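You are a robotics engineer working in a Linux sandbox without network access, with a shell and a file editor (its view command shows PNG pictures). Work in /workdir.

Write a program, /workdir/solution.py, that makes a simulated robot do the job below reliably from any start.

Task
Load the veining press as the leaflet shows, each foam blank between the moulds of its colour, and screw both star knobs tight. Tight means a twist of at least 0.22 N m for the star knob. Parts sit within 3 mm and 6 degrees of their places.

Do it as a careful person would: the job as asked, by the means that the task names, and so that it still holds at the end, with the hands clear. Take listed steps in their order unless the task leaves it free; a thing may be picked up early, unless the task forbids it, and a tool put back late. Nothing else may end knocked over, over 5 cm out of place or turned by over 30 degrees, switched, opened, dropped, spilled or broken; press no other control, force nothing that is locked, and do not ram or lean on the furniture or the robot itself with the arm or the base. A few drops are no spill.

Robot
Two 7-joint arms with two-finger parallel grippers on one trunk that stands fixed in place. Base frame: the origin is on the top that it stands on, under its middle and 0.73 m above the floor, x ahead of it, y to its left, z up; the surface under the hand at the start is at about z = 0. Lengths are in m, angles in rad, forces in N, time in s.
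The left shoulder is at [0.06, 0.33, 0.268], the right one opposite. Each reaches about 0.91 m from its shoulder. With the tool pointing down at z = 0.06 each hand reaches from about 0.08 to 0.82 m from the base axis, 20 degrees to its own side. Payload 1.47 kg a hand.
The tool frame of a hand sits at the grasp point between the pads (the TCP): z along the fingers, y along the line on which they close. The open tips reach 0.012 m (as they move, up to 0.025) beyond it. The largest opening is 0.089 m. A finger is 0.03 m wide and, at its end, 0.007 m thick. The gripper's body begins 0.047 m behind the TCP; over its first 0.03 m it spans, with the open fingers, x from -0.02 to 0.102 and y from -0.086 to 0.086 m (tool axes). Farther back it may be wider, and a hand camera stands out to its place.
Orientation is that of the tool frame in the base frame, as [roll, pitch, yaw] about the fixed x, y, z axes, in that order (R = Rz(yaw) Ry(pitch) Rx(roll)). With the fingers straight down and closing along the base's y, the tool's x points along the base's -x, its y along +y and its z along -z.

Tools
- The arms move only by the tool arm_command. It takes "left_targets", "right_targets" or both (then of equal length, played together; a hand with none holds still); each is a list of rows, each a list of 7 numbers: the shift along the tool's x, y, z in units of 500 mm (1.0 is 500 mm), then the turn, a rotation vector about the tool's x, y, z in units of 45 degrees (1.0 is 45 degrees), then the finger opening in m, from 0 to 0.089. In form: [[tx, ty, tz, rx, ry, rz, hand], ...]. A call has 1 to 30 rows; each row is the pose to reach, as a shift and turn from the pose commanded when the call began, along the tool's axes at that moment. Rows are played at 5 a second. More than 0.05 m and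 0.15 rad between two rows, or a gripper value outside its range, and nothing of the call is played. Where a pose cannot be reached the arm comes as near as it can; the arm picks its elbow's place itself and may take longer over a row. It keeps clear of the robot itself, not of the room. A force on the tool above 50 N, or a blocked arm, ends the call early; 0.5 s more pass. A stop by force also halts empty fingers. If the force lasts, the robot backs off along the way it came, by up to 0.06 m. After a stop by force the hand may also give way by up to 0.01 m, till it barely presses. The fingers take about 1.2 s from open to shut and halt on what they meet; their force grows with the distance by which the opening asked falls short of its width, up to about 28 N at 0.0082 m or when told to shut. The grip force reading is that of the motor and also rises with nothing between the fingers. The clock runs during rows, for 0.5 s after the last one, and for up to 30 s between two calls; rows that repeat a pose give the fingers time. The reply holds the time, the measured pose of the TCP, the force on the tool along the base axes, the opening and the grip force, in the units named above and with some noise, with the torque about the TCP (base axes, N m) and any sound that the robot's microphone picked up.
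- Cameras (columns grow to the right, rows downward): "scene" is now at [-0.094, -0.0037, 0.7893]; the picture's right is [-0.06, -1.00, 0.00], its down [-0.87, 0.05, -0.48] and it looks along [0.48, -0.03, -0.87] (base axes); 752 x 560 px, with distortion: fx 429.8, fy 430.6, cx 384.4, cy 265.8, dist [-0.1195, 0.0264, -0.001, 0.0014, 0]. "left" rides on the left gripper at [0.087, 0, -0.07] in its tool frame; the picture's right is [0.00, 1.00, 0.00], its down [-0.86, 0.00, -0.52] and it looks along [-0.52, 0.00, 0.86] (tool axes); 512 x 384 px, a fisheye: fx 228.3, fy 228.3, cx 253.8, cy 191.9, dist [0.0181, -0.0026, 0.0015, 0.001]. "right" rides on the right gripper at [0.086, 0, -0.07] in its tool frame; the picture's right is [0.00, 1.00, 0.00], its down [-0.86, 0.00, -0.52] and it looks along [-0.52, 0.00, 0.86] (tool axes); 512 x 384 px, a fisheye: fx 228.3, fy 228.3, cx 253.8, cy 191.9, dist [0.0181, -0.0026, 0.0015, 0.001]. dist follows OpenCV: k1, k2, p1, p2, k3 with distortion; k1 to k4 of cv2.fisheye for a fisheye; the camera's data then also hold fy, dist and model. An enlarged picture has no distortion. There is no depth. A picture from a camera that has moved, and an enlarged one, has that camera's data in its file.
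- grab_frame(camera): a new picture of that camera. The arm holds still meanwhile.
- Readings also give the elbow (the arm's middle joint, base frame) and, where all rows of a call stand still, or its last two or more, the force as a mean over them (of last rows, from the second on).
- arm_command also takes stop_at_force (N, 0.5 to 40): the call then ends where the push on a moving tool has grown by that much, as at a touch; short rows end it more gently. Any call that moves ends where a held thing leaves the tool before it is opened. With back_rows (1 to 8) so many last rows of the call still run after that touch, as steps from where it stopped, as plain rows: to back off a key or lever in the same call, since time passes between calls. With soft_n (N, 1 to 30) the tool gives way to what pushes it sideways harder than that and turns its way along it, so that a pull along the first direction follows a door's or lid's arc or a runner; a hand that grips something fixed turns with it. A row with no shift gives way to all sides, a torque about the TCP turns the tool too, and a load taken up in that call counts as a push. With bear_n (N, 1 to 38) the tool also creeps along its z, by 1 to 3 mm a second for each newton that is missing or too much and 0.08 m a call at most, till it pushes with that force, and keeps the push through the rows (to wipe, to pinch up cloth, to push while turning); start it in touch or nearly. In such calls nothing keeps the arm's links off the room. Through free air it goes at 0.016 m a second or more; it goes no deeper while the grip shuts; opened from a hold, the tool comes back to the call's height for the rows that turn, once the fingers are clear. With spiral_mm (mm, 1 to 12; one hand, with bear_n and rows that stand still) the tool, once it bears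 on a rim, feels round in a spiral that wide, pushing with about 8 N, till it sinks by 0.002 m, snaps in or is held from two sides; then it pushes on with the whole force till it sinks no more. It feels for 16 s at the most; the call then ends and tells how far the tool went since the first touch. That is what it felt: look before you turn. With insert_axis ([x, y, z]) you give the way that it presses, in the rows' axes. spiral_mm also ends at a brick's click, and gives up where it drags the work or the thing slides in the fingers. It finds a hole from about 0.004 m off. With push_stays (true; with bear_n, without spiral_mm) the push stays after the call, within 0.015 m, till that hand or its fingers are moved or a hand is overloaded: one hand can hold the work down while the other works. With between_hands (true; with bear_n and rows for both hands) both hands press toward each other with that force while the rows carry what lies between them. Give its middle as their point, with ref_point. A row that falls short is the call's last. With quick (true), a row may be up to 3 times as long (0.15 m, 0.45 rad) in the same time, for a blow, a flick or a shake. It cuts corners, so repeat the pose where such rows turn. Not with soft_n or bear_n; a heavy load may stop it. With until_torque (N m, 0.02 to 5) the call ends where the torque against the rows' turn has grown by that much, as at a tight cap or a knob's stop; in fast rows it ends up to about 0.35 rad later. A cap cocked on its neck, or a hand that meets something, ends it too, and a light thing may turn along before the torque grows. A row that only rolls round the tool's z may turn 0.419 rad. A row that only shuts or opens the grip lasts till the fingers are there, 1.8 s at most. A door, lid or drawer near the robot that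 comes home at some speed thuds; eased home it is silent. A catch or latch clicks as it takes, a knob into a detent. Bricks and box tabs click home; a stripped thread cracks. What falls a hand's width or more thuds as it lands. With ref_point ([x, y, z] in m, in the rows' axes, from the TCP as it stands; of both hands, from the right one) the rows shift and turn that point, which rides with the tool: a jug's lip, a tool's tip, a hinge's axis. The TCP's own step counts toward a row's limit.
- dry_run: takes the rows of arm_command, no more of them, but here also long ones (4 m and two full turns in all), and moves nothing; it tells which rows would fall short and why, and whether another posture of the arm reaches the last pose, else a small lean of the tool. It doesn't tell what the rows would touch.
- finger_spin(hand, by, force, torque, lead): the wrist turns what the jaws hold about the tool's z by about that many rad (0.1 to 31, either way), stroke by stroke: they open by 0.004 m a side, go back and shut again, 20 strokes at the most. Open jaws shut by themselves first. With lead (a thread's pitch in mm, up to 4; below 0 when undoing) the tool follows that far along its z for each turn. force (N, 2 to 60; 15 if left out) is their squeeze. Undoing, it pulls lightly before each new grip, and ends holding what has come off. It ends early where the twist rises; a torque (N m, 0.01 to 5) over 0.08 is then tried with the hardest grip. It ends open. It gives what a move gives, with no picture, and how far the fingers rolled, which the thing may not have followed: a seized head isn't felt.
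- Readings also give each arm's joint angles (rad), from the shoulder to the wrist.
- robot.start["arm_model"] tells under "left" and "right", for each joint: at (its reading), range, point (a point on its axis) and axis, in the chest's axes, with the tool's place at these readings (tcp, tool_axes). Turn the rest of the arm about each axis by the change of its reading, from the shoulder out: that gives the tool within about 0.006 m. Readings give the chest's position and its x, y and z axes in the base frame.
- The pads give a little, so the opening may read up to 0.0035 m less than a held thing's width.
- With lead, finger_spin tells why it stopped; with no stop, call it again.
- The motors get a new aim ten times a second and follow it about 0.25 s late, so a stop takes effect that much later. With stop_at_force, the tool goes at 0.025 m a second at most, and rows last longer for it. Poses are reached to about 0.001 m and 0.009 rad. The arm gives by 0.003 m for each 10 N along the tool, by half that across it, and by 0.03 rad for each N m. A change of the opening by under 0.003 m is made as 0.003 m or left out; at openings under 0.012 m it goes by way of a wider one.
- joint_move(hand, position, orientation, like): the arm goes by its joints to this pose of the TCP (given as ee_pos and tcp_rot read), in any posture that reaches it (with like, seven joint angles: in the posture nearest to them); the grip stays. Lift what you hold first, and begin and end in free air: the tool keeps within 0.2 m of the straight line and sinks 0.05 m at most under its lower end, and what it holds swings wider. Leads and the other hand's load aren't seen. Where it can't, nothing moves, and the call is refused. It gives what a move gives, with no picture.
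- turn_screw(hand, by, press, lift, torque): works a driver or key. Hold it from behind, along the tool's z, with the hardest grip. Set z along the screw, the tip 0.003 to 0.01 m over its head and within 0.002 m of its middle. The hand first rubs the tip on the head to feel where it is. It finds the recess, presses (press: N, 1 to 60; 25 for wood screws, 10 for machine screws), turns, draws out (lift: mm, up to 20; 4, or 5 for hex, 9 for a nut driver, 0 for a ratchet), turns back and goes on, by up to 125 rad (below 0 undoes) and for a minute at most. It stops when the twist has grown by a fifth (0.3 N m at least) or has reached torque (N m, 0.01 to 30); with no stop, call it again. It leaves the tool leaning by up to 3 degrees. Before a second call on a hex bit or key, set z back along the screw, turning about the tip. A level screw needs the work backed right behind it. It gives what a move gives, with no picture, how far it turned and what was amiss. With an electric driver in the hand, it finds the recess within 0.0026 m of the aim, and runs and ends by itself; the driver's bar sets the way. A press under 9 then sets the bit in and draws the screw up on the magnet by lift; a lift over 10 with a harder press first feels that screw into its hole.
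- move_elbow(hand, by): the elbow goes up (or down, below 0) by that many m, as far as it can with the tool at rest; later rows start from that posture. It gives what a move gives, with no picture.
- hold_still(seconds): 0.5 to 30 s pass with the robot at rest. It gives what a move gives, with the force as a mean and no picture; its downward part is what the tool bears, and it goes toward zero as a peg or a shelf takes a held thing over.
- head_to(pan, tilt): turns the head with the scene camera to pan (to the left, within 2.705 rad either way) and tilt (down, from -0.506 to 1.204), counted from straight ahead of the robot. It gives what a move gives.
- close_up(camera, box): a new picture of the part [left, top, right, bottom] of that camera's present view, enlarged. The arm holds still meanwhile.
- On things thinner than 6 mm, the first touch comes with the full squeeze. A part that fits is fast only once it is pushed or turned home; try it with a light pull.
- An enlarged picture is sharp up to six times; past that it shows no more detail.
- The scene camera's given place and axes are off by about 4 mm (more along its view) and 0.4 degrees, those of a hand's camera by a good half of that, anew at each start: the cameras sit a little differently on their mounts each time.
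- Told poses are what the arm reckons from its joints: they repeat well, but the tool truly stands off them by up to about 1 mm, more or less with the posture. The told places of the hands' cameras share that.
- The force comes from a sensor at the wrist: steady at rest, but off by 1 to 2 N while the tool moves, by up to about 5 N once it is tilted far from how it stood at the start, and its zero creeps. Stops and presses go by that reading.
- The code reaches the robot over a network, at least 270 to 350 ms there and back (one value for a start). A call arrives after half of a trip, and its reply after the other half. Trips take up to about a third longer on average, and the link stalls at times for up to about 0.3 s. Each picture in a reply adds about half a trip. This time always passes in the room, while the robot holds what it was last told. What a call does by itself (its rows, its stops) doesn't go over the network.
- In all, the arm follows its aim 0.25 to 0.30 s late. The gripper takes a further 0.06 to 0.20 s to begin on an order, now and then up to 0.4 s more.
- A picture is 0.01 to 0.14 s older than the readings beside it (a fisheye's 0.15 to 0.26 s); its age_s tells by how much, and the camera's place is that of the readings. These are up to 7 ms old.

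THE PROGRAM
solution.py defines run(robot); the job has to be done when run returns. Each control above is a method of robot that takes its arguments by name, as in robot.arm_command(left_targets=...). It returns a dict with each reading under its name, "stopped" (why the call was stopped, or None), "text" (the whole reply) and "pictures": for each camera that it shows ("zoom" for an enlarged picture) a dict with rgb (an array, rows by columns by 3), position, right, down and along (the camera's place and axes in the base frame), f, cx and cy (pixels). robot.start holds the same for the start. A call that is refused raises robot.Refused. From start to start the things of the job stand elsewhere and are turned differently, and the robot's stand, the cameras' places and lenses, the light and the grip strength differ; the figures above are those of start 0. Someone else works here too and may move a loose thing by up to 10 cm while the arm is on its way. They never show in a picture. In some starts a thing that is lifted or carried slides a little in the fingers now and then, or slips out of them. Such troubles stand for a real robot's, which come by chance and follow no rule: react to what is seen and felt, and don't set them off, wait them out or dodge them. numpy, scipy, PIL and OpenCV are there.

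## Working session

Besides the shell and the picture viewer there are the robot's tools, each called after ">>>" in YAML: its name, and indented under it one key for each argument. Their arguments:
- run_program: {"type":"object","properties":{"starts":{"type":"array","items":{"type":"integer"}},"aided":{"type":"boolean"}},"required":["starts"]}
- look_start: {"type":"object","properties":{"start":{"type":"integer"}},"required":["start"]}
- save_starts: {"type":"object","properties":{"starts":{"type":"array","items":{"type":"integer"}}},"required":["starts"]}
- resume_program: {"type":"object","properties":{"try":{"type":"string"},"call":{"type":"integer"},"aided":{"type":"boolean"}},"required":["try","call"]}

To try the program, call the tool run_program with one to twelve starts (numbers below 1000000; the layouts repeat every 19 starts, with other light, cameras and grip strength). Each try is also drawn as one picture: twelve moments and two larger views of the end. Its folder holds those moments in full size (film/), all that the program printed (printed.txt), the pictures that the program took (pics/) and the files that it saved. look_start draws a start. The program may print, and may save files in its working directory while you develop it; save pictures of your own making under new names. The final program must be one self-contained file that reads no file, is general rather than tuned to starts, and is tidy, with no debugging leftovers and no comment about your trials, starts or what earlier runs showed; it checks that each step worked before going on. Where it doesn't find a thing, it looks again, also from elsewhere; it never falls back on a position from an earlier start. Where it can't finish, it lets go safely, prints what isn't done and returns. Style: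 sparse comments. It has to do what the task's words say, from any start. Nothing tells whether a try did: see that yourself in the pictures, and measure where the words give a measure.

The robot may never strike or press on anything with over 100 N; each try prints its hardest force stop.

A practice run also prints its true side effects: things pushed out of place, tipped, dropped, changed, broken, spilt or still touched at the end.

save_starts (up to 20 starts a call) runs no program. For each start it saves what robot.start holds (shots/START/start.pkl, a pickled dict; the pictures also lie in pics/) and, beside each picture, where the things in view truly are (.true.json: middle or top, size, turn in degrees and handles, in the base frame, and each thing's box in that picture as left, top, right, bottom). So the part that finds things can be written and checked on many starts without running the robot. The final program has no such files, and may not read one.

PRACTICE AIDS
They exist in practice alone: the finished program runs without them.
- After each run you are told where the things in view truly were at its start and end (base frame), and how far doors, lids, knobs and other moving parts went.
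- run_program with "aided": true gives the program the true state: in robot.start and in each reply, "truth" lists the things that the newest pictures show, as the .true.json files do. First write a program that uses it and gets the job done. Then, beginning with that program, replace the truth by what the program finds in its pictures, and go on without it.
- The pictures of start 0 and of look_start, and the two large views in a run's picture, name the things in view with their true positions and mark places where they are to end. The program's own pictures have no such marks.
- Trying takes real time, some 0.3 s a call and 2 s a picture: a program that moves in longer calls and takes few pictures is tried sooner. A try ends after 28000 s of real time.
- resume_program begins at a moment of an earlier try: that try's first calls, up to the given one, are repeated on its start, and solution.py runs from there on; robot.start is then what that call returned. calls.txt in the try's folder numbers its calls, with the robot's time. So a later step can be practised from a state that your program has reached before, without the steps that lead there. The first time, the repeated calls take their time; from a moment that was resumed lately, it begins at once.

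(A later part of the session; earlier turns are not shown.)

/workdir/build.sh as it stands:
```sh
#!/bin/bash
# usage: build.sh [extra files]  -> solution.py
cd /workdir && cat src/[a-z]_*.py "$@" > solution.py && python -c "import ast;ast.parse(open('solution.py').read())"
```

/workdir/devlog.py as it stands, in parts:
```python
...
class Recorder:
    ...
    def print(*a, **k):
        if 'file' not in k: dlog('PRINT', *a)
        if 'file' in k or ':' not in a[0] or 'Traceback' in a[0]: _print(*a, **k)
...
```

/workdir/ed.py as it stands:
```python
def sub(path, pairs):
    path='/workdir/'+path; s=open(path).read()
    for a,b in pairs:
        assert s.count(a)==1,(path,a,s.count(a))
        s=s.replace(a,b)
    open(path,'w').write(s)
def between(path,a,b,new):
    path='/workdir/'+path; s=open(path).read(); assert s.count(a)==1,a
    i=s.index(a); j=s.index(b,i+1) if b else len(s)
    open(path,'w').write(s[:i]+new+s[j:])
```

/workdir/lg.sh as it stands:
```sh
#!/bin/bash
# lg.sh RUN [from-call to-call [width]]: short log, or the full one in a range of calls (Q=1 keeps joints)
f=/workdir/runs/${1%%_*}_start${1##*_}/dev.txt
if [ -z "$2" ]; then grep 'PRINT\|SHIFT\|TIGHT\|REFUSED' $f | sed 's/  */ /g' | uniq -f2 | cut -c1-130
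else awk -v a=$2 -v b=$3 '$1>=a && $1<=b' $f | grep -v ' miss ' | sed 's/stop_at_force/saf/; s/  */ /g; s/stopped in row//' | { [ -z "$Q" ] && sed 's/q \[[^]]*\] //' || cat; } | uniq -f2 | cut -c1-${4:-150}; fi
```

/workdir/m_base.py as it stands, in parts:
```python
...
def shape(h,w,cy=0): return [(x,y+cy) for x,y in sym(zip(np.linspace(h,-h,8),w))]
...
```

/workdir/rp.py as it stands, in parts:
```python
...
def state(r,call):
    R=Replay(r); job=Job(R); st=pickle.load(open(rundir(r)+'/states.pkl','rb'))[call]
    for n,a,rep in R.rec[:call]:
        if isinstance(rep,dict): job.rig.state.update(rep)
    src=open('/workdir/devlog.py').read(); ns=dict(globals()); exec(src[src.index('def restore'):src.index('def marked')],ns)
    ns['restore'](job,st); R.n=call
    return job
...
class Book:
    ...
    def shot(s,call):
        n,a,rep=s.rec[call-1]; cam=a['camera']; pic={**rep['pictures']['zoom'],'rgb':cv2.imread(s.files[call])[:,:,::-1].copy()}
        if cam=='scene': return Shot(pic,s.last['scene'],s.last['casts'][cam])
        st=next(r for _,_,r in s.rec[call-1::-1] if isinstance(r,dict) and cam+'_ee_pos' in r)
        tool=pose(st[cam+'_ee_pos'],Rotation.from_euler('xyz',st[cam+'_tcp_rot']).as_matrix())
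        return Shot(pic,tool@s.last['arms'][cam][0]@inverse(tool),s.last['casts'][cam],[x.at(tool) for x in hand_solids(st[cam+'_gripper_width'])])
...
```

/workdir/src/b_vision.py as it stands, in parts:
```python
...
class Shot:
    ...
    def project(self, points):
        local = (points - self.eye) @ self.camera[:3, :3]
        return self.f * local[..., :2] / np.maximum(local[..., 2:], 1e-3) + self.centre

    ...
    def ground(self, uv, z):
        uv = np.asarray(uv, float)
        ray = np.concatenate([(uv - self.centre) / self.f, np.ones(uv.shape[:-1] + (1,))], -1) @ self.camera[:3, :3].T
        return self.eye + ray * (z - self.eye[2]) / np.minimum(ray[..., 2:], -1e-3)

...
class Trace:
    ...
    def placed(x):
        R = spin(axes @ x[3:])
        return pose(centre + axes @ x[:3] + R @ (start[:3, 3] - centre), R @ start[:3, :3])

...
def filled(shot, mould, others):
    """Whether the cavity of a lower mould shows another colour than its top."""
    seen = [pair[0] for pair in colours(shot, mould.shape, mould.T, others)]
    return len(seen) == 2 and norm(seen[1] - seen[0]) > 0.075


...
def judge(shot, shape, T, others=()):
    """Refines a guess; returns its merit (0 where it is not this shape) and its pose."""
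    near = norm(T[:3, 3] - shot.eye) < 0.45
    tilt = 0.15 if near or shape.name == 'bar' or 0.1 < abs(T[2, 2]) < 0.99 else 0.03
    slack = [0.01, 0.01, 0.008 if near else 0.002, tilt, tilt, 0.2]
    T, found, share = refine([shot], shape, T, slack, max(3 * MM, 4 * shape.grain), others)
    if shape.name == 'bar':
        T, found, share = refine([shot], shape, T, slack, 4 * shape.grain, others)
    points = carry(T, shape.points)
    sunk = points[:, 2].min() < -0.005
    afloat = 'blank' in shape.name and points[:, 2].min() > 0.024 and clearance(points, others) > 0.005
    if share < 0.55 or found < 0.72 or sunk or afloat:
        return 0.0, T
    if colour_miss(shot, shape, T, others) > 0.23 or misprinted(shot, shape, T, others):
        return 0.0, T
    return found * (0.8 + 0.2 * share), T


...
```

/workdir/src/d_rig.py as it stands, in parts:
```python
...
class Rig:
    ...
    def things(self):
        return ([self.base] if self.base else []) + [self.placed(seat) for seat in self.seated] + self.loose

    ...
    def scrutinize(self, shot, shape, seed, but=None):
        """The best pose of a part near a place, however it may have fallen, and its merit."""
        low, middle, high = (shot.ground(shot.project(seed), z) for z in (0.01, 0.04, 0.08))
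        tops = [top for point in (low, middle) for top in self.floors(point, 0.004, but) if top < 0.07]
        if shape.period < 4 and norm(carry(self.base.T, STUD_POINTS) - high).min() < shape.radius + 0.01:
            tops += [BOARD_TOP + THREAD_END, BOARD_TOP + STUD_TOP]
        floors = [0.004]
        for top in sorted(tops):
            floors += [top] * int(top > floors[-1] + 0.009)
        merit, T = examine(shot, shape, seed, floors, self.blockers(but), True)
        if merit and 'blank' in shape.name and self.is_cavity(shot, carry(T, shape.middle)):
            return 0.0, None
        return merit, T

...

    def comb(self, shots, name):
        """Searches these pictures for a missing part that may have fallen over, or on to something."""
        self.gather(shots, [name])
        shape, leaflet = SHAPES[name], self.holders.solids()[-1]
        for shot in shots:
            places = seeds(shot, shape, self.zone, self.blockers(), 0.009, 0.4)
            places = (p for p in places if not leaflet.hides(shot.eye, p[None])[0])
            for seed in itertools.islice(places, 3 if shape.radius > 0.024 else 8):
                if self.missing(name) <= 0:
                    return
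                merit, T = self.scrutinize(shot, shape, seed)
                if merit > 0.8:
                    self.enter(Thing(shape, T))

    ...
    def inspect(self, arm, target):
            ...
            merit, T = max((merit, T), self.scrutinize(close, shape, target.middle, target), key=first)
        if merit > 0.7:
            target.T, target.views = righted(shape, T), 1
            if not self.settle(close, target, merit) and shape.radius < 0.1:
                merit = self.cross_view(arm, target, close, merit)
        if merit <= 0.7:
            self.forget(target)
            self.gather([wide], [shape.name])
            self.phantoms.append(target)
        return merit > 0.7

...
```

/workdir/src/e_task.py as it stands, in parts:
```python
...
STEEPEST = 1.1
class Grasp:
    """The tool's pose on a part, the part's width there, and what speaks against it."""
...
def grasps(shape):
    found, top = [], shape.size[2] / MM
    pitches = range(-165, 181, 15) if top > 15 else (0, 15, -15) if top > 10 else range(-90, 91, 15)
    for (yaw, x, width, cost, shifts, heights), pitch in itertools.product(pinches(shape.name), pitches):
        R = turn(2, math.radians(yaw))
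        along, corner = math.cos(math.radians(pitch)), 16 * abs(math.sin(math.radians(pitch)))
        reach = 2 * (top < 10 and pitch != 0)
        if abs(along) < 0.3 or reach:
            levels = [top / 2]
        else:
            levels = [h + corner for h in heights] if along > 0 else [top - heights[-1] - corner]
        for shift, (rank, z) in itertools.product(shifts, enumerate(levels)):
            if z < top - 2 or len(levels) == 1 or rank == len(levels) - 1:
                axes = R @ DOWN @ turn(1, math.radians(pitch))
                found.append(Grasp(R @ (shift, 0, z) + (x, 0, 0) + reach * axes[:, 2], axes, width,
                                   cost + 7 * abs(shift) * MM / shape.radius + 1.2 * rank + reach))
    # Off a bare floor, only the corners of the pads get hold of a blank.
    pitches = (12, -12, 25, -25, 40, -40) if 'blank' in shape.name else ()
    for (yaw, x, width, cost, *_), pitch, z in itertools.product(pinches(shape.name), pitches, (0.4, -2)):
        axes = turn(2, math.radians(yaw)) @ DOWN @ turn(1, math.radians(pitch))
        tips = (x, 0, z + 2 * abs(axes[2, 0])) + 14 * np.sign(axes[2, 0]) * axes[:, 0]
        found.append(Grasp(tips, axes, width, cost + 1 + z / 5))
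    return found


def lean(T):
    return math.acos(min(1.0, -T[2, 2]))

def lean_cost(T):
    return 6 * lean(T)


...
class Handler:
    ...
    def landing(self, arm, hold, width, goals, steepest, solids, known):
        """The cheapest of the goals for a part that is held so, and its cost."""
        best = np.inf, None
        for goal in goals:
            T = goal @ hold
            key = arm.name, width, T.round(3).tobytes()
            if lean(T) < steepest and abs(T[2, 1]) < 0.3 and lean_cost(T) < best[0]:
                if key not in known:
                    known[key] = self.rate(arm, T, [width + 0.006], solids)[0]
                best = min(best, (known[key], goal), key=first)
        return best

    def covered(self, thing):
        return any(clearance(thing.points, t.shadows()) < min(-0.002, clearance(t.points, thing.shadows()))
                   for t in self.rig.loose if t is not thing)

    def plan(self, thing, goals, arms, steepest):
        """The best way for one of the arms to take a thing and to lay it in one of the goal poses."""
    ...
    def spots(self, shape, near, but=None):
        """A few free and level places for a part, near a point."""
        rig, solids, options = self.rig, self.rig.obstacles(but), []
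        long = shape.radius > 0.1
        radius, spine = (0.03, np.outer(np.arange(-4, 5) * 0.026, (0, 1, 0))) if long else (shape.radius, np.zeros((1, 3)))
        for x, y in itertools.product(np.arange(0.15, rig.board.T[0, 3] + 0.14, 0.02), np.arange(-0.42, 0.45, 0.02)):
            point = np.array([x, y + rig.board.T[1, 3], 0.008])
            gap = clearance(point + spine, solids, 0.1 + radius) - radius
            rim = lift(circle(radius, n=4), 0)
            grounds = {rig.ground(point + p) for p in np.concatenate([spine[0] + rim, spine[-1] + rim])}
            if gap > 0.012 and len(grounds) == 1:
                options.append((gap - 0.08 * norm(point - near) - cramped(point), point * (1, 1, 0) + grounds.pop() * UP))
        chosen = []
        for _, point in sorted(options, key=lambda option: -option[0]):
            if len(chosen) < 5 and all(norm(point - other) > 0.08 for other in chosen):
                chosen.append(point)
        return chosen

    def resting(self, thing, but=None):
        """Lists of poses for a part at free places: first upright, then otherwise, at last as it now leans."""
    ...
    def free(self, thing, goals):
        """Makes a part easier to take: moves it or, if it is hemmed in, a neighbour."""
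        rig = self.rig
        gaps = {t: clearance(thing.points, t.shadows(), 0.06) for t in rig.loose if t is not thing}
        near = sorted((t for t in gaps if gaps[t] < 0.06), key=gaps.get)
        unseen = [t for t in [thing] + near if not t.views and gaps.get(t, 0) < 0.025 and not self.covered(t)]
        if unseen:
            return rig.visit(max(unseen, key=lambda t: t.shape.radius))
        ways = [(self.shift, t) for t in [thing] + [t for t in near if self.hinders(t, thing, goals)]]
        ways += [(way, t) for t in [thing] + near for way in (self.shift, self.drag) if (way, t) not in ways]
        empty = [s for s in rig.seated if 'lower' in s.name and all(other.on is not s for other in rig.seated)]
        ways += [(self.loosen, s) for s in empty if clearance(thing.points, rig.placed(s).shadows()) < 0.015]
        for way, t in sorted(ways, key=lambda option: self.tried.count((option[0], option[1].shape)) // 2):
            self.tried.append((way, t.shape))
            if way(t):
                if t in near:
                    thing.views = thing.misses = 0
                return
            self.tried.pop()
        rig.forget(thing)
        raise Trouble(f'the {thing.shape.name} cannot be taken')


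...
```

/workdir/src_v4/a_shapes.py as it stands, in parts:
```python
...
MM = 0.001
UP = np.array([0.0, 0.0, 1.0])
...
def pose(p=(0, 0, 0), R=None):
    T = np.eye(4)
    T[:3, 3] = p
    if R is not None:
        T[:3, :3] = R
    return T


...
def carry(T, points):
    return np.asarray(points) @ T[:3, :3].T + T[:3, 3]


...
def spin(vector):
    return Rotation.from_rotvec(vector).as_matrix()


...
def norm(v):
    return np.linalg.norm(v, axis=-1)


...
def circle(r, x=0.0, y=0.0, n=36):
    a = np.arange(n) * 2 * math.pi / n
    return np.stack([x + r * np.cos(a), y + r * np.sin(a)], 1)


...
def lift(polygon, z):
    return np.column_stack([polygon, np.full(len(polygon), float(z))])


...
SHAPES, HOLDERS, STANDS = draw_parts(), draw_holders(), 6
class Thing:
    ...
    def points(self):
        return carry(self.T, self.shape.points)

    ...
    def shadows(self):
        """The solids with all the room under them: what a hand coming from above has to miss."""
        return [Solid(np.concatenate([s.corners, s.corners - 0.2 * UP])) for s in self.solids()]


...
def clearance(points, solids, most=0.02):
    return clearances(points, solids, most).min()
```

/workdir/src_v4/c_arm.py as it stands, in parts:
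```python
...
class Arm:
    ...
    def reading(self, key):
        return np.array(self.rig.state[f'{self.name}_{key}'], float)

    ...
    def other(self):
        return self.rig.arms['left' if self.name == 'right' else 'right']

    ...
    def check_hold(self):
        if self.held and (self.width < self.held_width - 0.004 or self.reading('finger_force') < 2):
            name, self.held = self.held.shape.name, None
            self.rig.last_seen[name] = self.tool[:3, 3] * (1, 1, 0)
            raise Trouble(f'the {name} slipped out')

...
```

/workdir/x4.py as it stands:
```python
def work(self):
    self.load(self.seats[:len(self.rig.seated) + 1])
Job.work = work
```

```bash
cd /workdir; ./lg.sh 033_86 107 330 140 | grep -v "veins\| \. \|gather\| base \|MARK\|scrutin\|cross\| hold " | cut -d' ' -f2,4- | head -60; echo; ./lg.sh 034_88 172 364 140 | grep "PRINT\|SHIFT\|picked\|inspect" | cut -d' ' -f2,4- | cut -c1-110 | head -40
```

```text
110 inspect leaf blank False [326.86 157.72 35.84] r[ 0. -0. 25.14]
110 PRINT placing the leaf blank: the leaf blank is not where it was
113 SEAT leaf blank None
140 SEAT leaf blank None
143 SEAT leaf blank None
147 inspect bar True [437.17 15.24 12.22] r[ 9.16 -225.8 89.78]
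159 PRINT placing the leaf blank: the bar slipped out
185 SEAT leaf blank None
188 SEAT leaf blank None
188 PRINT placing the leaf blank: the leaf blank is nowhere to be seen
203 inspect leaf blank True [334.52 162.09 29.81] r[-1263.08 294.18 394.38]
203 SHIFT leaf blank False
203 SHIFT drag leaf blank False
203 SHIFT loosen lower leaf mould
203 SHIFT leaf blank False
203 SHIFT drag leaf blank False
203 SHIFT lower leaf mould False
203 SHIFT drag lower leaf mould False
203 PRINT placing the leaf blank: the leaf blank cannot be taken
207 inspect lower leaf mould True [334.45 135.43 16.43] r[-0. -0. -4.03]
230 PRINT placing the leaf blank: the left arm fell short
237 SEAT lower petal mould [1.28 0.09 1.76] r[ 40.58 -11.8 -1.48]
237 SHIFT audit 1
243 inspect lower leaf mould True [391.61 263.26 13.91] r[ 207.47 96.12 -837.84]
246 inspect lower leaf mould True [391.61 263.26 13.91] r[ 207.47 96.12 -837.84]
278 PRINT placing the leaf blank: the left arm fell short
282 SEAT lower leaf mould [0.43 0.81 5.57] r[12.25 -3.27 4.91]
287 SEAT lower leaf mould [0.33 0.48 5.19] r[-8.79 5.98 15.53]
290 SEAT lower leaf mould [-0.18 -1.83 2.84] r[-88.99 -4.36 30.22]
293 SEAT leaf blank None
320 SEAT leaf blank None
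323 SEAT leaf blank None
323 PRINT placing the leaf blank: the leaf blank is nowhere to be seen

181 inspect upper petal mould True [339.08 320.96 6. ] r[-0. 0. -2.3]
181 SHIFT petal blank False
185 inspect upper petal mould True [339.08 321.05 6. ] r[ 0. 0. -2.4]
189 picked upper petal mould left cost 0.14 lean 0.0 open 0.072 hold [-0.46 0.77 30.8 ] r[-2212.28 2225.13 -9.
195 SHIFT upper petal mould True
198 inspect petal blank False [337.41 320.04 28.19] r[-178.48 -975.79 -17.36]
198 PRINT placing the petal blank: the petal blank is not where it was
213 SHIFT audit 3
216 inspect upper petal mould True [431.19 184.88 5.99] r[ 0. 0. -3.65]
216 SHIFT petal blank False
220 inspect upper petal mould True [431.65 184.81 6.03] r[-0. 0. -3.9]
224 picked upper petal mould left cost 0.01 lean 0.0 open 0.072 hold [-0.44 -1.02 30.77] r[-2217.13 -2215.16 -
230 SHIFT upper petal mould True
233 inspect petal blank False [425.03 182.23 35.25] r[ 416.2 -1242.13 2.01]
233 PRINT placing the petal blank: the petal blank is not where it was
248 SHIFT audit 3
252 inspect upper petal mould True [ 408.71 -117.84 6.02] r[ 0. 0. -525.02]
252 SHIFT petal blank False
252 SHIFT drag petal blank False
252 SHIFT drag upper petal mould False
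256 inspect upper petal mould True [ 409.02 -117.94 6. ] r[ 0. 0. -524.87]
260 picked upper petal mould right cost 0.0 lean 0.0 open 0.062 hold [ 0.13 -0.29 32.6 ] r[3141.18 -3.34 3.14]
266 SHIFT upper petal mould True
269 inspect petal blank False [ 402.41 -114.39 31.3 ] r[ 69.29 -1223.81 -467.51]
269 PRINT placing the petal blank: the petal blank is not where it was
288 inspect petal blank True [323.48 51.54 23.26] r[-246.05 847.26 -598.38]
295 inspect petal blank True [323.54 49.5 23.88] r[-244.13 852.73 -598.97]
298 inspect petal blank True [323.54 49.5 23.88] r[-244.13 852.73 -598.97]
303 PRINT placing the petal blank: the fingers missed the petal blank
309 inspect petal blank True [323.54 49.5 23.88] r[-244.13 852.73 -598.97]
314 PRINT placing the petal blank: the fingers missed the petal blank
319 inspect petal blank True [323.54 49.5 23.88] r[-244.13 852.73 -598.97]
325 SHIFT drag petal blank True
335 SHIFT audit 3
338 inspect petal blank True [364.84 55.99 5.99] r[ -0. 0. -915.71]
343 inspect petal blank True [364.41 53.96 5.98] r[ -0. -0. -914.8]
348 picked petal blank right cost 3.82 lean 0.21 open 0.042 hold [-21.87 0.73 23.25] r[3121.31 -10.65 330.54]
364 PRINT Not done: placing the upper leaf mould, placing the upper petal mould, placing the sleeve, placing t
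```

```bash
cd /workdir && ./lg.sh 033_86 108 128 140 | grep "scrutin\|cross" | cut -d' ' -f2,4- | head; ./lg.sh 034_88 172 180 140 | grep "scrutin" | cut -d' ' -f2,4- | head -5; ./lg.sh 034_88 198 212 140 | grep "scrutin" | cut -d' ' -f2,4- | head -8; grep -n "close_up" runs/034_start88/calls.txt | sed -n '1,400p' | awk -F'[: ]+' '$2>172 && $2<212' | cut -c1-70 | head -12
```

```text
110 scrutinize leaf blank 0.0 False
115 scrutinize leaf blank 0.84 [334.54 162.2 29.28] r[-1255.91 299.1 397.88]
125 scrutinize leaf blank 0.82 [334.29 162.03 28.84] r[-1260.67 304.42 397.28]
127 scrutinize leaf blank 0.85 [336.76 163.06 31.67] r[-1282.28 426.27 451.96]
176 scrutinize petal blank 0.0 False
176 scrutinize petal blank 0.0 False
176 scrutinize petal blank 0.78 [342.61 321.53 25.19] r[ 711.42 -1119.24 1.54]
176 scrutinize petal blank 0.0 False
176 scrutinize petal blank 0.79 [342.87 321.68 25.07] r[ 705.54 -1132.2 -22.9 ]
198 scrutinize petal blank 0.0 False
200 scrutinize petal blank 0.0 False
204 scrutinize petal blank 0.0 False
204 scrutinize petal blank 0.0 False
204 scrutinize petal blank 0.79 [425.85 182.57 31.31] r[ 450. -1050.26 95.76]
204 scrutinize petal blank 0.0 False
204 scrutinize petal blank 0.0 False
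204 scrutinize petal blank 0.87 [425.03 182.23 35.25] r[ 416.2 -1242.13 2.01]
174:174 320.1 s close_up
175:175 320.6 s close_up
176:176 321.0 s close_up
178:178 342.6 s close_up
180:180 348.3 s close_up
181:181 348.8 s close_up
184:184 353.1 s close_up
185:185 353.7 s close_up
191:191 368.8 s close_up
197:197 382.8 s close_up
198:198 383.5 s close_up
200:200 385.7 s close_up
```

```bash
cd /workdir && cat > t.py <<'EOF'
from ed import *
between('src/d_rig.py', "        if merit and 'blank' in shape.name and self.is_cavity", "    def comb(", '''        if merit and 'blank' in shape.name and self.mimicked(shot, carry(T, shape.middle)):
            return 0.0, None
        return merit, T

    def mimicked(self, shot, point):
        """Whether a blank that shows at a point may be no more than the cavity or the print of a mould."""
        for mould in (t for t in self.things() if 'mould' in t.shape.name):
            top = carry(mould.T, 2 * mould.shape.middle)
            off = norm(shot.ground(shot.project(point), top[2]) - top)
            if off < 0.03 and norm(top - shot.eye) > FAR:
                return True
            if off < 0.009 and 'lower' in mould.shape.name and not filled(shot, mould, []):
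                return True
        return False

''')
sub('src/d_rig.py', [("            self.phantoms.append(target)\n", "            self.phantoms += [] if target.misses else [target]\n")])
sub('src/b_vision.py', [("norm(T[:3, 3] - shot.eye) < 0.45", "norm(T[:3, 3] - shot.eye) < FAR")])
sub('src/e_task.py', [
("""        found.append(Grasp(tips, axes, width, cost + 1 + z / 5))
""", """        found.append(Grasp(tips, axes, width, cost + 1 + z / 5))
    # A blank that stands on edge is taken by its faces.
    for out, side, depth in itertools.product(lift(circle(1, n=12), 0), (UP, -UP), (5, 9) * ('blank' in shape.name)):
        rim = shape.points[(shape.points @ out).argmax(), :2] / MM
        found.append(Grasp((*rim, 1) - depth * out, np.column_stack([np.cross(out, side), side, -out]), 2, 8 - depth / 4))
"""),
("""        best = np.inf, None
        for goal in goals:""", """        best, slant = (np.inf, None), 0.3 if width > 0.005 else 0.7
        for goal in goals:"""),
("abs(T[2, 1]) < 0.3 and lean_cost(T)", "abs(T[2, 1]) < slant and lean_cost(T)"),
("""        empty = [s for s in rig.seated if 'lower' in s.name and all(other.on is not s for other in rig.seated)]
        ways += [(self.loosen, s) for s in empty if clearance(thing.points, rig.placed(s).shadows()) < 0.015]
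""", """        empty = {s: rig.placed(s) for s in rig.seated if 'lower' in s.name and all(t.on is not s for t in rig.seated)}
        ways += [(self.loosen, s) for s, mould in empty.items()
                 if clearance(thing.points, mould.shadows()) < 0.015 and not self.covered(mould)]
"""),
])
EOF
python t.py; sed -n 1,12p src/b_vision.py
```

```text
# ---------------------------------------------------------------- pictures

class Shot:
    """An enlarged picture, with its camera and the solids that stand in its view."""

    def __init__(self, picture, correction=None, cast=(0, 0), blockers=()):
        self.rgb = np.asarray(picture['rgb'], np.float32)
        self.size = np.array(self.rgb.shape[1::-1])
        u, _, v = np.linalg.svd(np.array([picture[k] for k in ('right', 'down', 'along')], float).T)
        self.told = pose(picture['position'], u @ v)
        self.camera = self.told if correction is None else correction @ self.told
```

```bash
cd /workdir && sed -i '2a\\nFAR = 0.45  # the head is farther off than this, and a hand nearer\n' src/b_vision.py && sed -n 1,8p src/b_vision.py && ./build.sh && cat > t.py <<'EOF'
from rp import *
job=state('033_86',110) if 0 else state('032_86',110); rig=job.rig; sh=SHAPES['leaf blank']
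rig.loose=[t for t in rig.loose if t.shape is not sh]
t=Thing(sh,pose(np.array([334.52,162.09,29.81])*MM,spin(np.array([-1263.08,294.18,394.38])*MM))); rig.loose.append(t)
for goals in job.resting(t,t):
    p=job.plan(t,goals,rig.arms.values(),STEEPEST)
    print(len(goals),p and (p.arm.name,round(p.cost,1),p.grasp.width,p.opening,(t.T@p.grasp.T).round(2)))
EOF
python t.py
```

```text
# ---------------------------------------------------------------- pictures

FAR = 0.45  # the head is farther off than this, and a hand nearer


class Shot:
    """An enlarged picture, with its camera and the solids that stand in its view."""
120 None
60 ('right', np.float64(14.9), 0.002, np.float64(0.007), array([[ 1.  ,  0.  ,  0.06,  0.32],
       [-0.02, -0.96,  0.28,  0.15],
       [ 0.06, -0.28, -0.96,  0.07],
       [ 0.  ,  0.  ,  0.  ,  1.  ]]))
```

```bash
cd /workdir && ./build.sh devlog.py resume.py x4.py
```

```text
(no output)
```

>>> resume_program:
  try: "032_start86"
  call: 107

```text
start 86: the program ran to its end; ended at 790 s after 343 calls; force stops 0; side effects: none; picture: runs/035_start86/film.png
truly, at the start (base frame, m): lower leaf mould middle [0.289, 0.455, 0.015], turned -90.0 degrees; leaf blank middle [0.289, 0.29, 0.017], turned -90.0 degrees; upper leaf mould middle [0.289, 0.37, 0.016], turned -90.0 degrees; stop sleeve middle [0.217, 0.17, 0.022], turned 55.0 degrees; thick washer middle [0.289, -0.155, 0.017], turned -90.0 degrees; lower petal mould middle [0.394, 0.472, 0.015], turned -134.0 degrees; petal blank middle [0.389, 0.29, 0.017], turned -90.0 degrees; upper petal mould middle [0.389, 0.37, 0.016], turned -90.0 degrees; stop sleeve middle [0.517, -0.173, 0.022], turned -6.0 degrees; thick washer middle [0.389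, -0.155, 0.017], turned -90.0 degrees; press bar middle [0.436, 0.015, 0.018], turned 95.0 degrees; star knob middle [0.289, -0.24, 0.016], turned -90.0 degrees; star knob middle [0.389, -0.24, 0.016], turned -90.0 degrees; press leaflet middle [0.653, 0.105, 0.133], turned -90.0 degrees; press project board middle [0.374, 0.1, 0.009], turned -90.0 degrees; press base middle [0.334, 0.1, 0.046], turned -90.0 degrees
truly, at the end (base frame, m): lower leaf mould middle [0.333, 0.136, 0.028], turned -90.0 degrees; leaf blank middle [0.537, 0.505, 0.001], turned -171.0 degrees; upper leaf mould middle [0.289, 0.369, 0.016], turned -89.0 degrees; stop sleeve middle [0.217, 0.17, 0.022], turned 54.0 degrees; thick washer middle [0.289, -0.155, 0.017], turned -90.0 degrees; lower petal mould middle [0.333, 0.063, 0.028], turned -90.0 degrees; petal blank middle [0.385, 0.289, 0.018], turned -90.0 degrees; upper petal mould middle [0.387, 0.37, 0.016], turned -89.0 degrees; stop sleeve middle [0.516, -0.173, 0.024], turned -5.0 degrees; thick washer middle [0.388, -0.155, 0.017], turned -90.0 degrees; press bar middle [0.447, -0.163, 0.013], turned 90.0 degrees; star knob middle [0.288, -0.24, 0.016], turned -90.0 degrees; star knob middle [0.389, -0.24, 0.017], turned -90.0 degrees
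Gave up placing the leaf blank
calls 450 time 789.6 cpu 73
```

```bash
cd /workdir && ./lg.sh 035_86 107 450 170 | grep "PRINT\|SHIFT\|picked\|inspect\| hold " | cut -d' ' -f2,4- | cut -c1-120 | sed 's/placing the leaf blank//' | uniq -f1 | head -50
```

```text
110 inspect leaf blank False [326.86 157.72 35.84] r[ 0. -0. 25.14]
110 PRINT : the leaf blank is not where it was
147 inspect bar True [437.16 15.39 12.01] r[ 8.56 -226.85 89.7 ]
154 picked bar right cost 3.64 lean 0.23 open 0.061 hold [ 0.04 -1.57 24.33] r[-2211.4 2224.42 4.05]
157 hold 1.0 [ -0.19 0.41 -24.35] r[ 1.83 -5.63 -1568.3 ]
161 SHIFT bar True
189 PRINT : the leaf blank is nowhere to be seen
206 inspect leaf blank True [334.53 162.08 29.36] r[-1261.74 290.13 392.81]
215 picked leaf blank left cost 14.77 lean 0.29 open 0.007 hold [-7.8 -0.49 36.23] r[ -521.45 -1928.85 -1933.52]
216 PRINT : the left arm did not arrive
228 SHIFT audit 2
231 inspect leaf blank False [330.86 538.84 11.94] r[ -933.85 -1512.54 2381.87]
231 PRINT : the leaf blank is not where it was
243 SHIFT audit 2
247 inspect leaf blank True [544.84 505.41 -0. ] r[ -0. -0. -1427.87]
252 PRINT : the leaf blank slipped out
261 SHIFT audit 2
265 inspect leaf blank True [540.68 504.81 -0. ] r[ 0. 0. -1412.87]
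270 PRINT : the leaf blank slipped out
279 SHIFT audit 2
285 inspect leaf blank True [538.04 503.89 0.73] r[ -11.45 40.9 -1427.92]
292 PRINT : the fingers missed the leaf blank
299 SHIFT audit 2
302 inspect leaf blank True [538.04 503.89 0.73] r[ -11.45 40.9 -1427.92]
307 PRINT : the fingers missed the leaf blank
314 SHIFT audit 2
317 inspect leaf blank True [538.04 503.89 0.73] r[ -11.45 40.9 -1427.92]
321 PRINT : the fingers missed the leaf blank
328 SHIFT audit 2
328 SHIFT leaf blank False
328 SHIFT drag leaf blank False
328 PRINT : the leaf blank cannot be taken
336 SHIFT audit 2
339 inspect leaf blank True [537.79 503.92 -0. ] r[ 0. 0. -1432.7]
344 PRINT : the leaf blank slipped out
353 SHIFT audit 2
357 inspect leaf blank False [536.77 504.39 -0. ] r[ 0. 0. -1419.78]
357 PRINT : the leaf blank is not where it was
387 PRINT : the leaf blank is nowhere to be seen
403 SHIFT audit 2
406 inspect leaf blank False [537.31 504.01 0. ] r[ -0. -0. -1417.71]
406 PRINT : the leaf blank is not where it was
412 SHIFT audit 2
415 inspect leaf blank False [537.3 504.42 -0. ] r[ 0. 0. -1418.03]
415 PRINT : the leaf blank is not where it was
449 PRINT : the leaf blank is nowhere to be seen
449 PRINT Gave up 
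450 PRINT Not done: , placing the petal blank, placing the upper leaf mould, placing the upper pet
```

```bash
cd /workdir && Q=1 ./lg.sh 035_86 213 224 260 | grep -v "veins\|gather\|MARK\| base \|SEAT" | cut -d' ' -f2,4-; ./lg.sh 035_86 111 128 140 | grep "scrutin" | cut -d' ' -f2,4- | head -5; Q=1 ./lg.sh 033_86 228 231 260 | grep " \. "| cut -d' ' -f2,4-;  Q=1 ./lg.sh 033_86 276 279 260 | grep " \. "| cut -d' ' -f2,4-
```

```text
213 . arm_c l 21 {'saf': 3} [324.3 152.1 63. ] q [ 0.56 -0.07 0.16 2.65 -0.36 0.74 -2.13] F [0.3, -0.2, 1.3] Mz 0.03 w 0.0064 0.0  21 (left hand): the force on the tool changed by as much as was asked; the commanded pose now l
214 . arm_c l 2 [324.4 152.5 63.7] q [ 0.56 -0.08 0.16 2.65 -0.37 0.74 -2.14] F [0.2, 1.0, 3.1] Mz 0.03 w 0.0019 24.4 
215 . arm_c l 6 [324. 152.9 158.2] q [ 0.59 -0.32 0.15 2.56 -0.24 1.05 -2.28] F [0.4, -0.2, 0.3] Mz 0.03 w 0.0019 24.6 
215 picked leaf blank left cost 14.77 lean 0.29 open 0.007 hold [-7.8 -0.49 36.23] r[ -521.45 -1928.85 -1933.52]
216 . joint l [524.1 531.5 158.9] q [-0.46 0.42 0.02 1.65 0.05 1.36 -1.16] F [0.6, 0.9, 0.2] Mz 0.01 w 0.0 20.3 stopped (left hand): the held thing left the tool; the commanded pose is now the measured one
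216 PRINT placing the leaf blank: the left arm did not arrive
217 . joint l [344.9 540. 158.3] q [-0.56 -0.06 -0.07 2.28 0. 1.22 -1.32] F [0.5, 0.0, 0.5] Mz 0.0 w 0.0 20.0 
219 . arm_c l 1 [344.8 540.6 142.8] q [-0.56 -0.03 -0.07 2.3 0. 1.17 -1.32] F [0.6, -0.1, 0.4] Mz -0.01 w 0.0 20.5 
220 . arm_c l 13 {'saf': 4} [345.1 540.2 41.8] q [-0.56 0.18 -0.08 2.39 0.03 0.87 -1.34] F [0.6, -0.1, 0.5] Mz 0.0 w 0.0 20.3 
221 . arm_c l 1 [345.2 540.2 41.9] q [-0.56 0.18 -0.08 2.39 0.03 0.87 -1.34] F [0.5, 0.0, 0.4] Mz 0.0 w 0.0099 0.0 
222 . arm_c l 7 [344.5 540.4 140.2] q [-0.55 -0.03 -0.09 2.31 0. 1.16 -1.32] F [0.4, -0.2, 0.3] Mz 0.0 w 0.0099 0.0 
223 . joint l [315. 146.5 169.8] q [ 0.63 -0.47 -0.01 2.66 -0.01 0.95 0.1 ] F [0.7, 0.0, 0.5] Mz 0.01 w 0.0099 0.2 
115 scrutinize leaf blank 0.84 [334.6 162.67 31.9 ] r[-1259.08 327.84 412.43]
125 scrutinize leaf blank 0.82 [334.53 162.08 28.83] r[-1262.25 299.71 398.24]
127 scrutinize leaf blank 0.83 [335.54 162.68 30.89] r[-1282.81 422.53 457.44]
228 . arm_c l 10 {'saf': 4} [333.8 134.2 51.7] q [ 0.65 -0.07 -0.04 2.73 0.01 0.49 2.18] F [0.2, -0.8, 0.9] Mz 0.02 w 0.0579 27.8  6 (left hand): the force on the tool changed by as much as was asked; the commanded pose now li
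229 . arm_c l 7 {'bear_n': 8, 'spiral_mm': 3} [334.8 133.6 50.2] q [ 0.63 -0.07 -0.01 2.73 0. 0.47 2.21] F [-3.5, -8.8, 9.3] Mz 0.08 w 0.0579 28.3 
230 . arm_c l 2 [334.1 139. 67.7] q [ 0.62 -0.14 -0.01 2.73 0. 0.55 2.21] F [0.2, -0.2, -0.1] Mz 0.01 w 0.0579 28.2 
231 . arm_c l 5 [334.2 138.6 139.2] q [ 0.61 -0.34 0. 2.65 0.01 0.81 2.21] F [0.5, -0.1, 0.0] Mz 0.0 w 0.0579 28.2 
276 . arm_c l 7 {'bear_n': 8, 'spiral_mm': 3} [332.4 137.6 48.3] q [ 0.61 -0.08 0. 2.75 0.05 0.46 2.16] F [3.5, -5.8, 4.5] Mz -0.97 w 0.0584 27.9 
277 . arm_c l 1 [332.4 137.3 48.4] q [ 0.61 -0.08 0. 2.75 0.05 0.45 2.19] F [0.6, -0.2, 0.4] Mz 0.0 w 0.0653 0.0 
278 . arm_c l 6 [331.6 141. 128.7] q [ 0.59 -0.33 0.02 2.68 0.02 0.78 2.22] F [0.6, -0.2, 0.5] Mz 0.01 w 0.0653 0.0 
279 . arm_c l 1 [331.2 141. 132.2] q [ 0.59 -0.33 0.02 2.68 0.02 0.79 2.23] F [0.6, -0.2, 0.3] Mz 0.01 w 0.0653 0.0 
```

View /workdir/runs/035_start86/film.png

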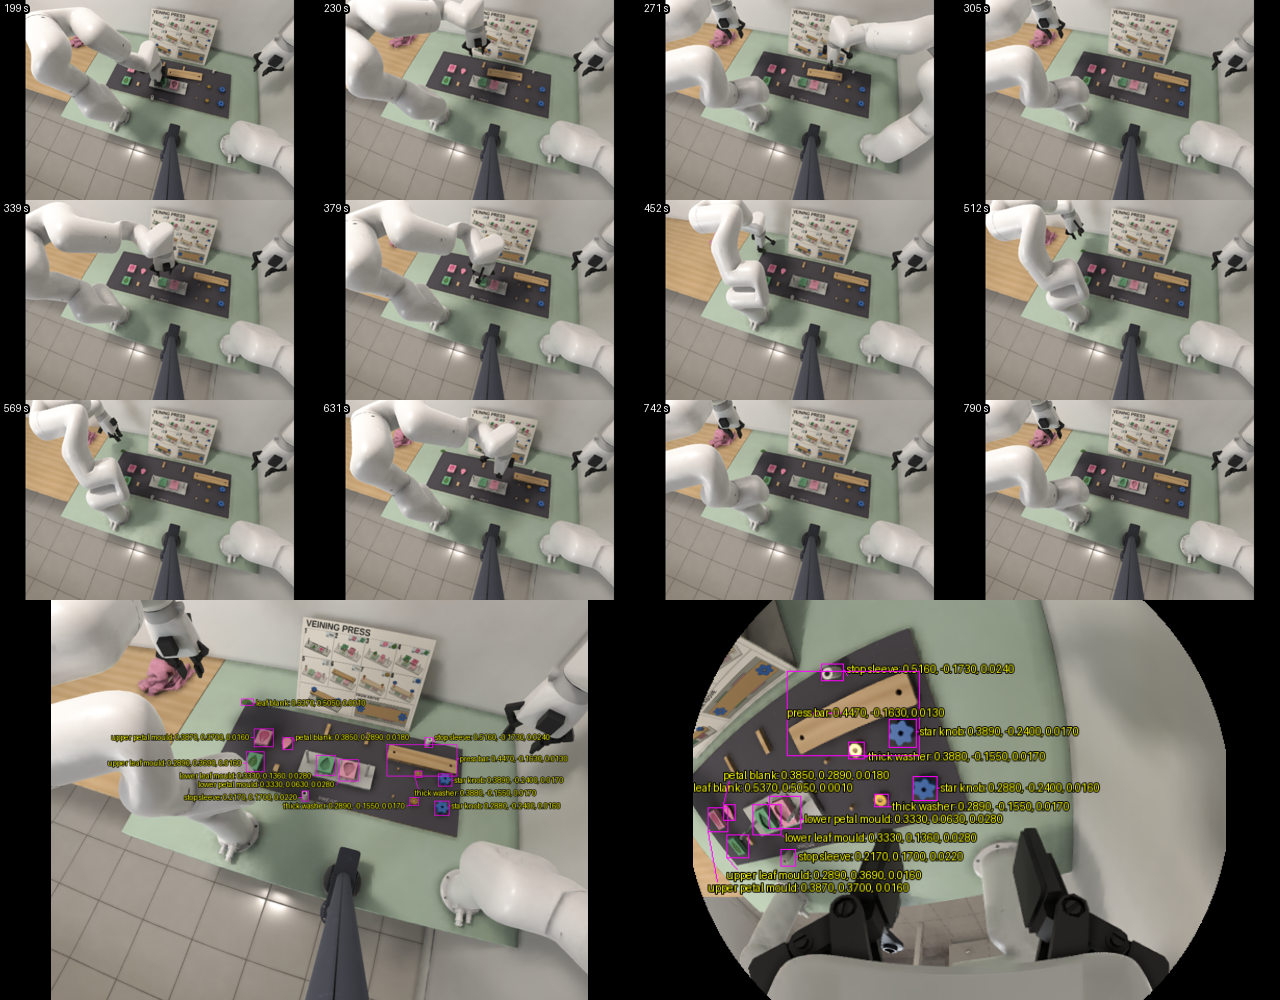

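```bash
cd /workdir && cat > t.py <<'EOF'
from ed import *
sub('src/c_arm.py', [("        if self.held and (self.width < self.held_width - 0.004 or self.reading('finger_force') < 2):",
"        least = max(self.held_width - 0.004, 0.4 * self.held_width)\n        if self.held and (self.width < least or self.reading('finger_force') < 2):")])
sub('src/e_task.py', [("solids, 0.1 + radius) - radius", "solids, 0.06 + radius) - radius")])
EOF
python t.py && ./build.sh && export OMP_NUM_THREADS=1 OPENBLAS_NUM_THREADS=1; timeout 500 python fuzz.py 2 10-21 2>&1 | cut -c1-260; ./build.sh devlog.py
```

```text
16 FAIL Traceback (most recent call last):
  File "/workdir/fuzz.py", line 77, in one
    try: job.work(); ok=1
         ~~~~~~~~^^
  File "<string>", line 2300, in work
  File "<string>", line 2191, in load
  File "<string>", line 2283, in persist
  File "<string>", line 2274, in regroup
  File "<string>", line 1294, in relocate_base
  File "<string>", line 1265, in overview
  File "<string>", line 1108, in scene
  File "<s
11 of 12
```

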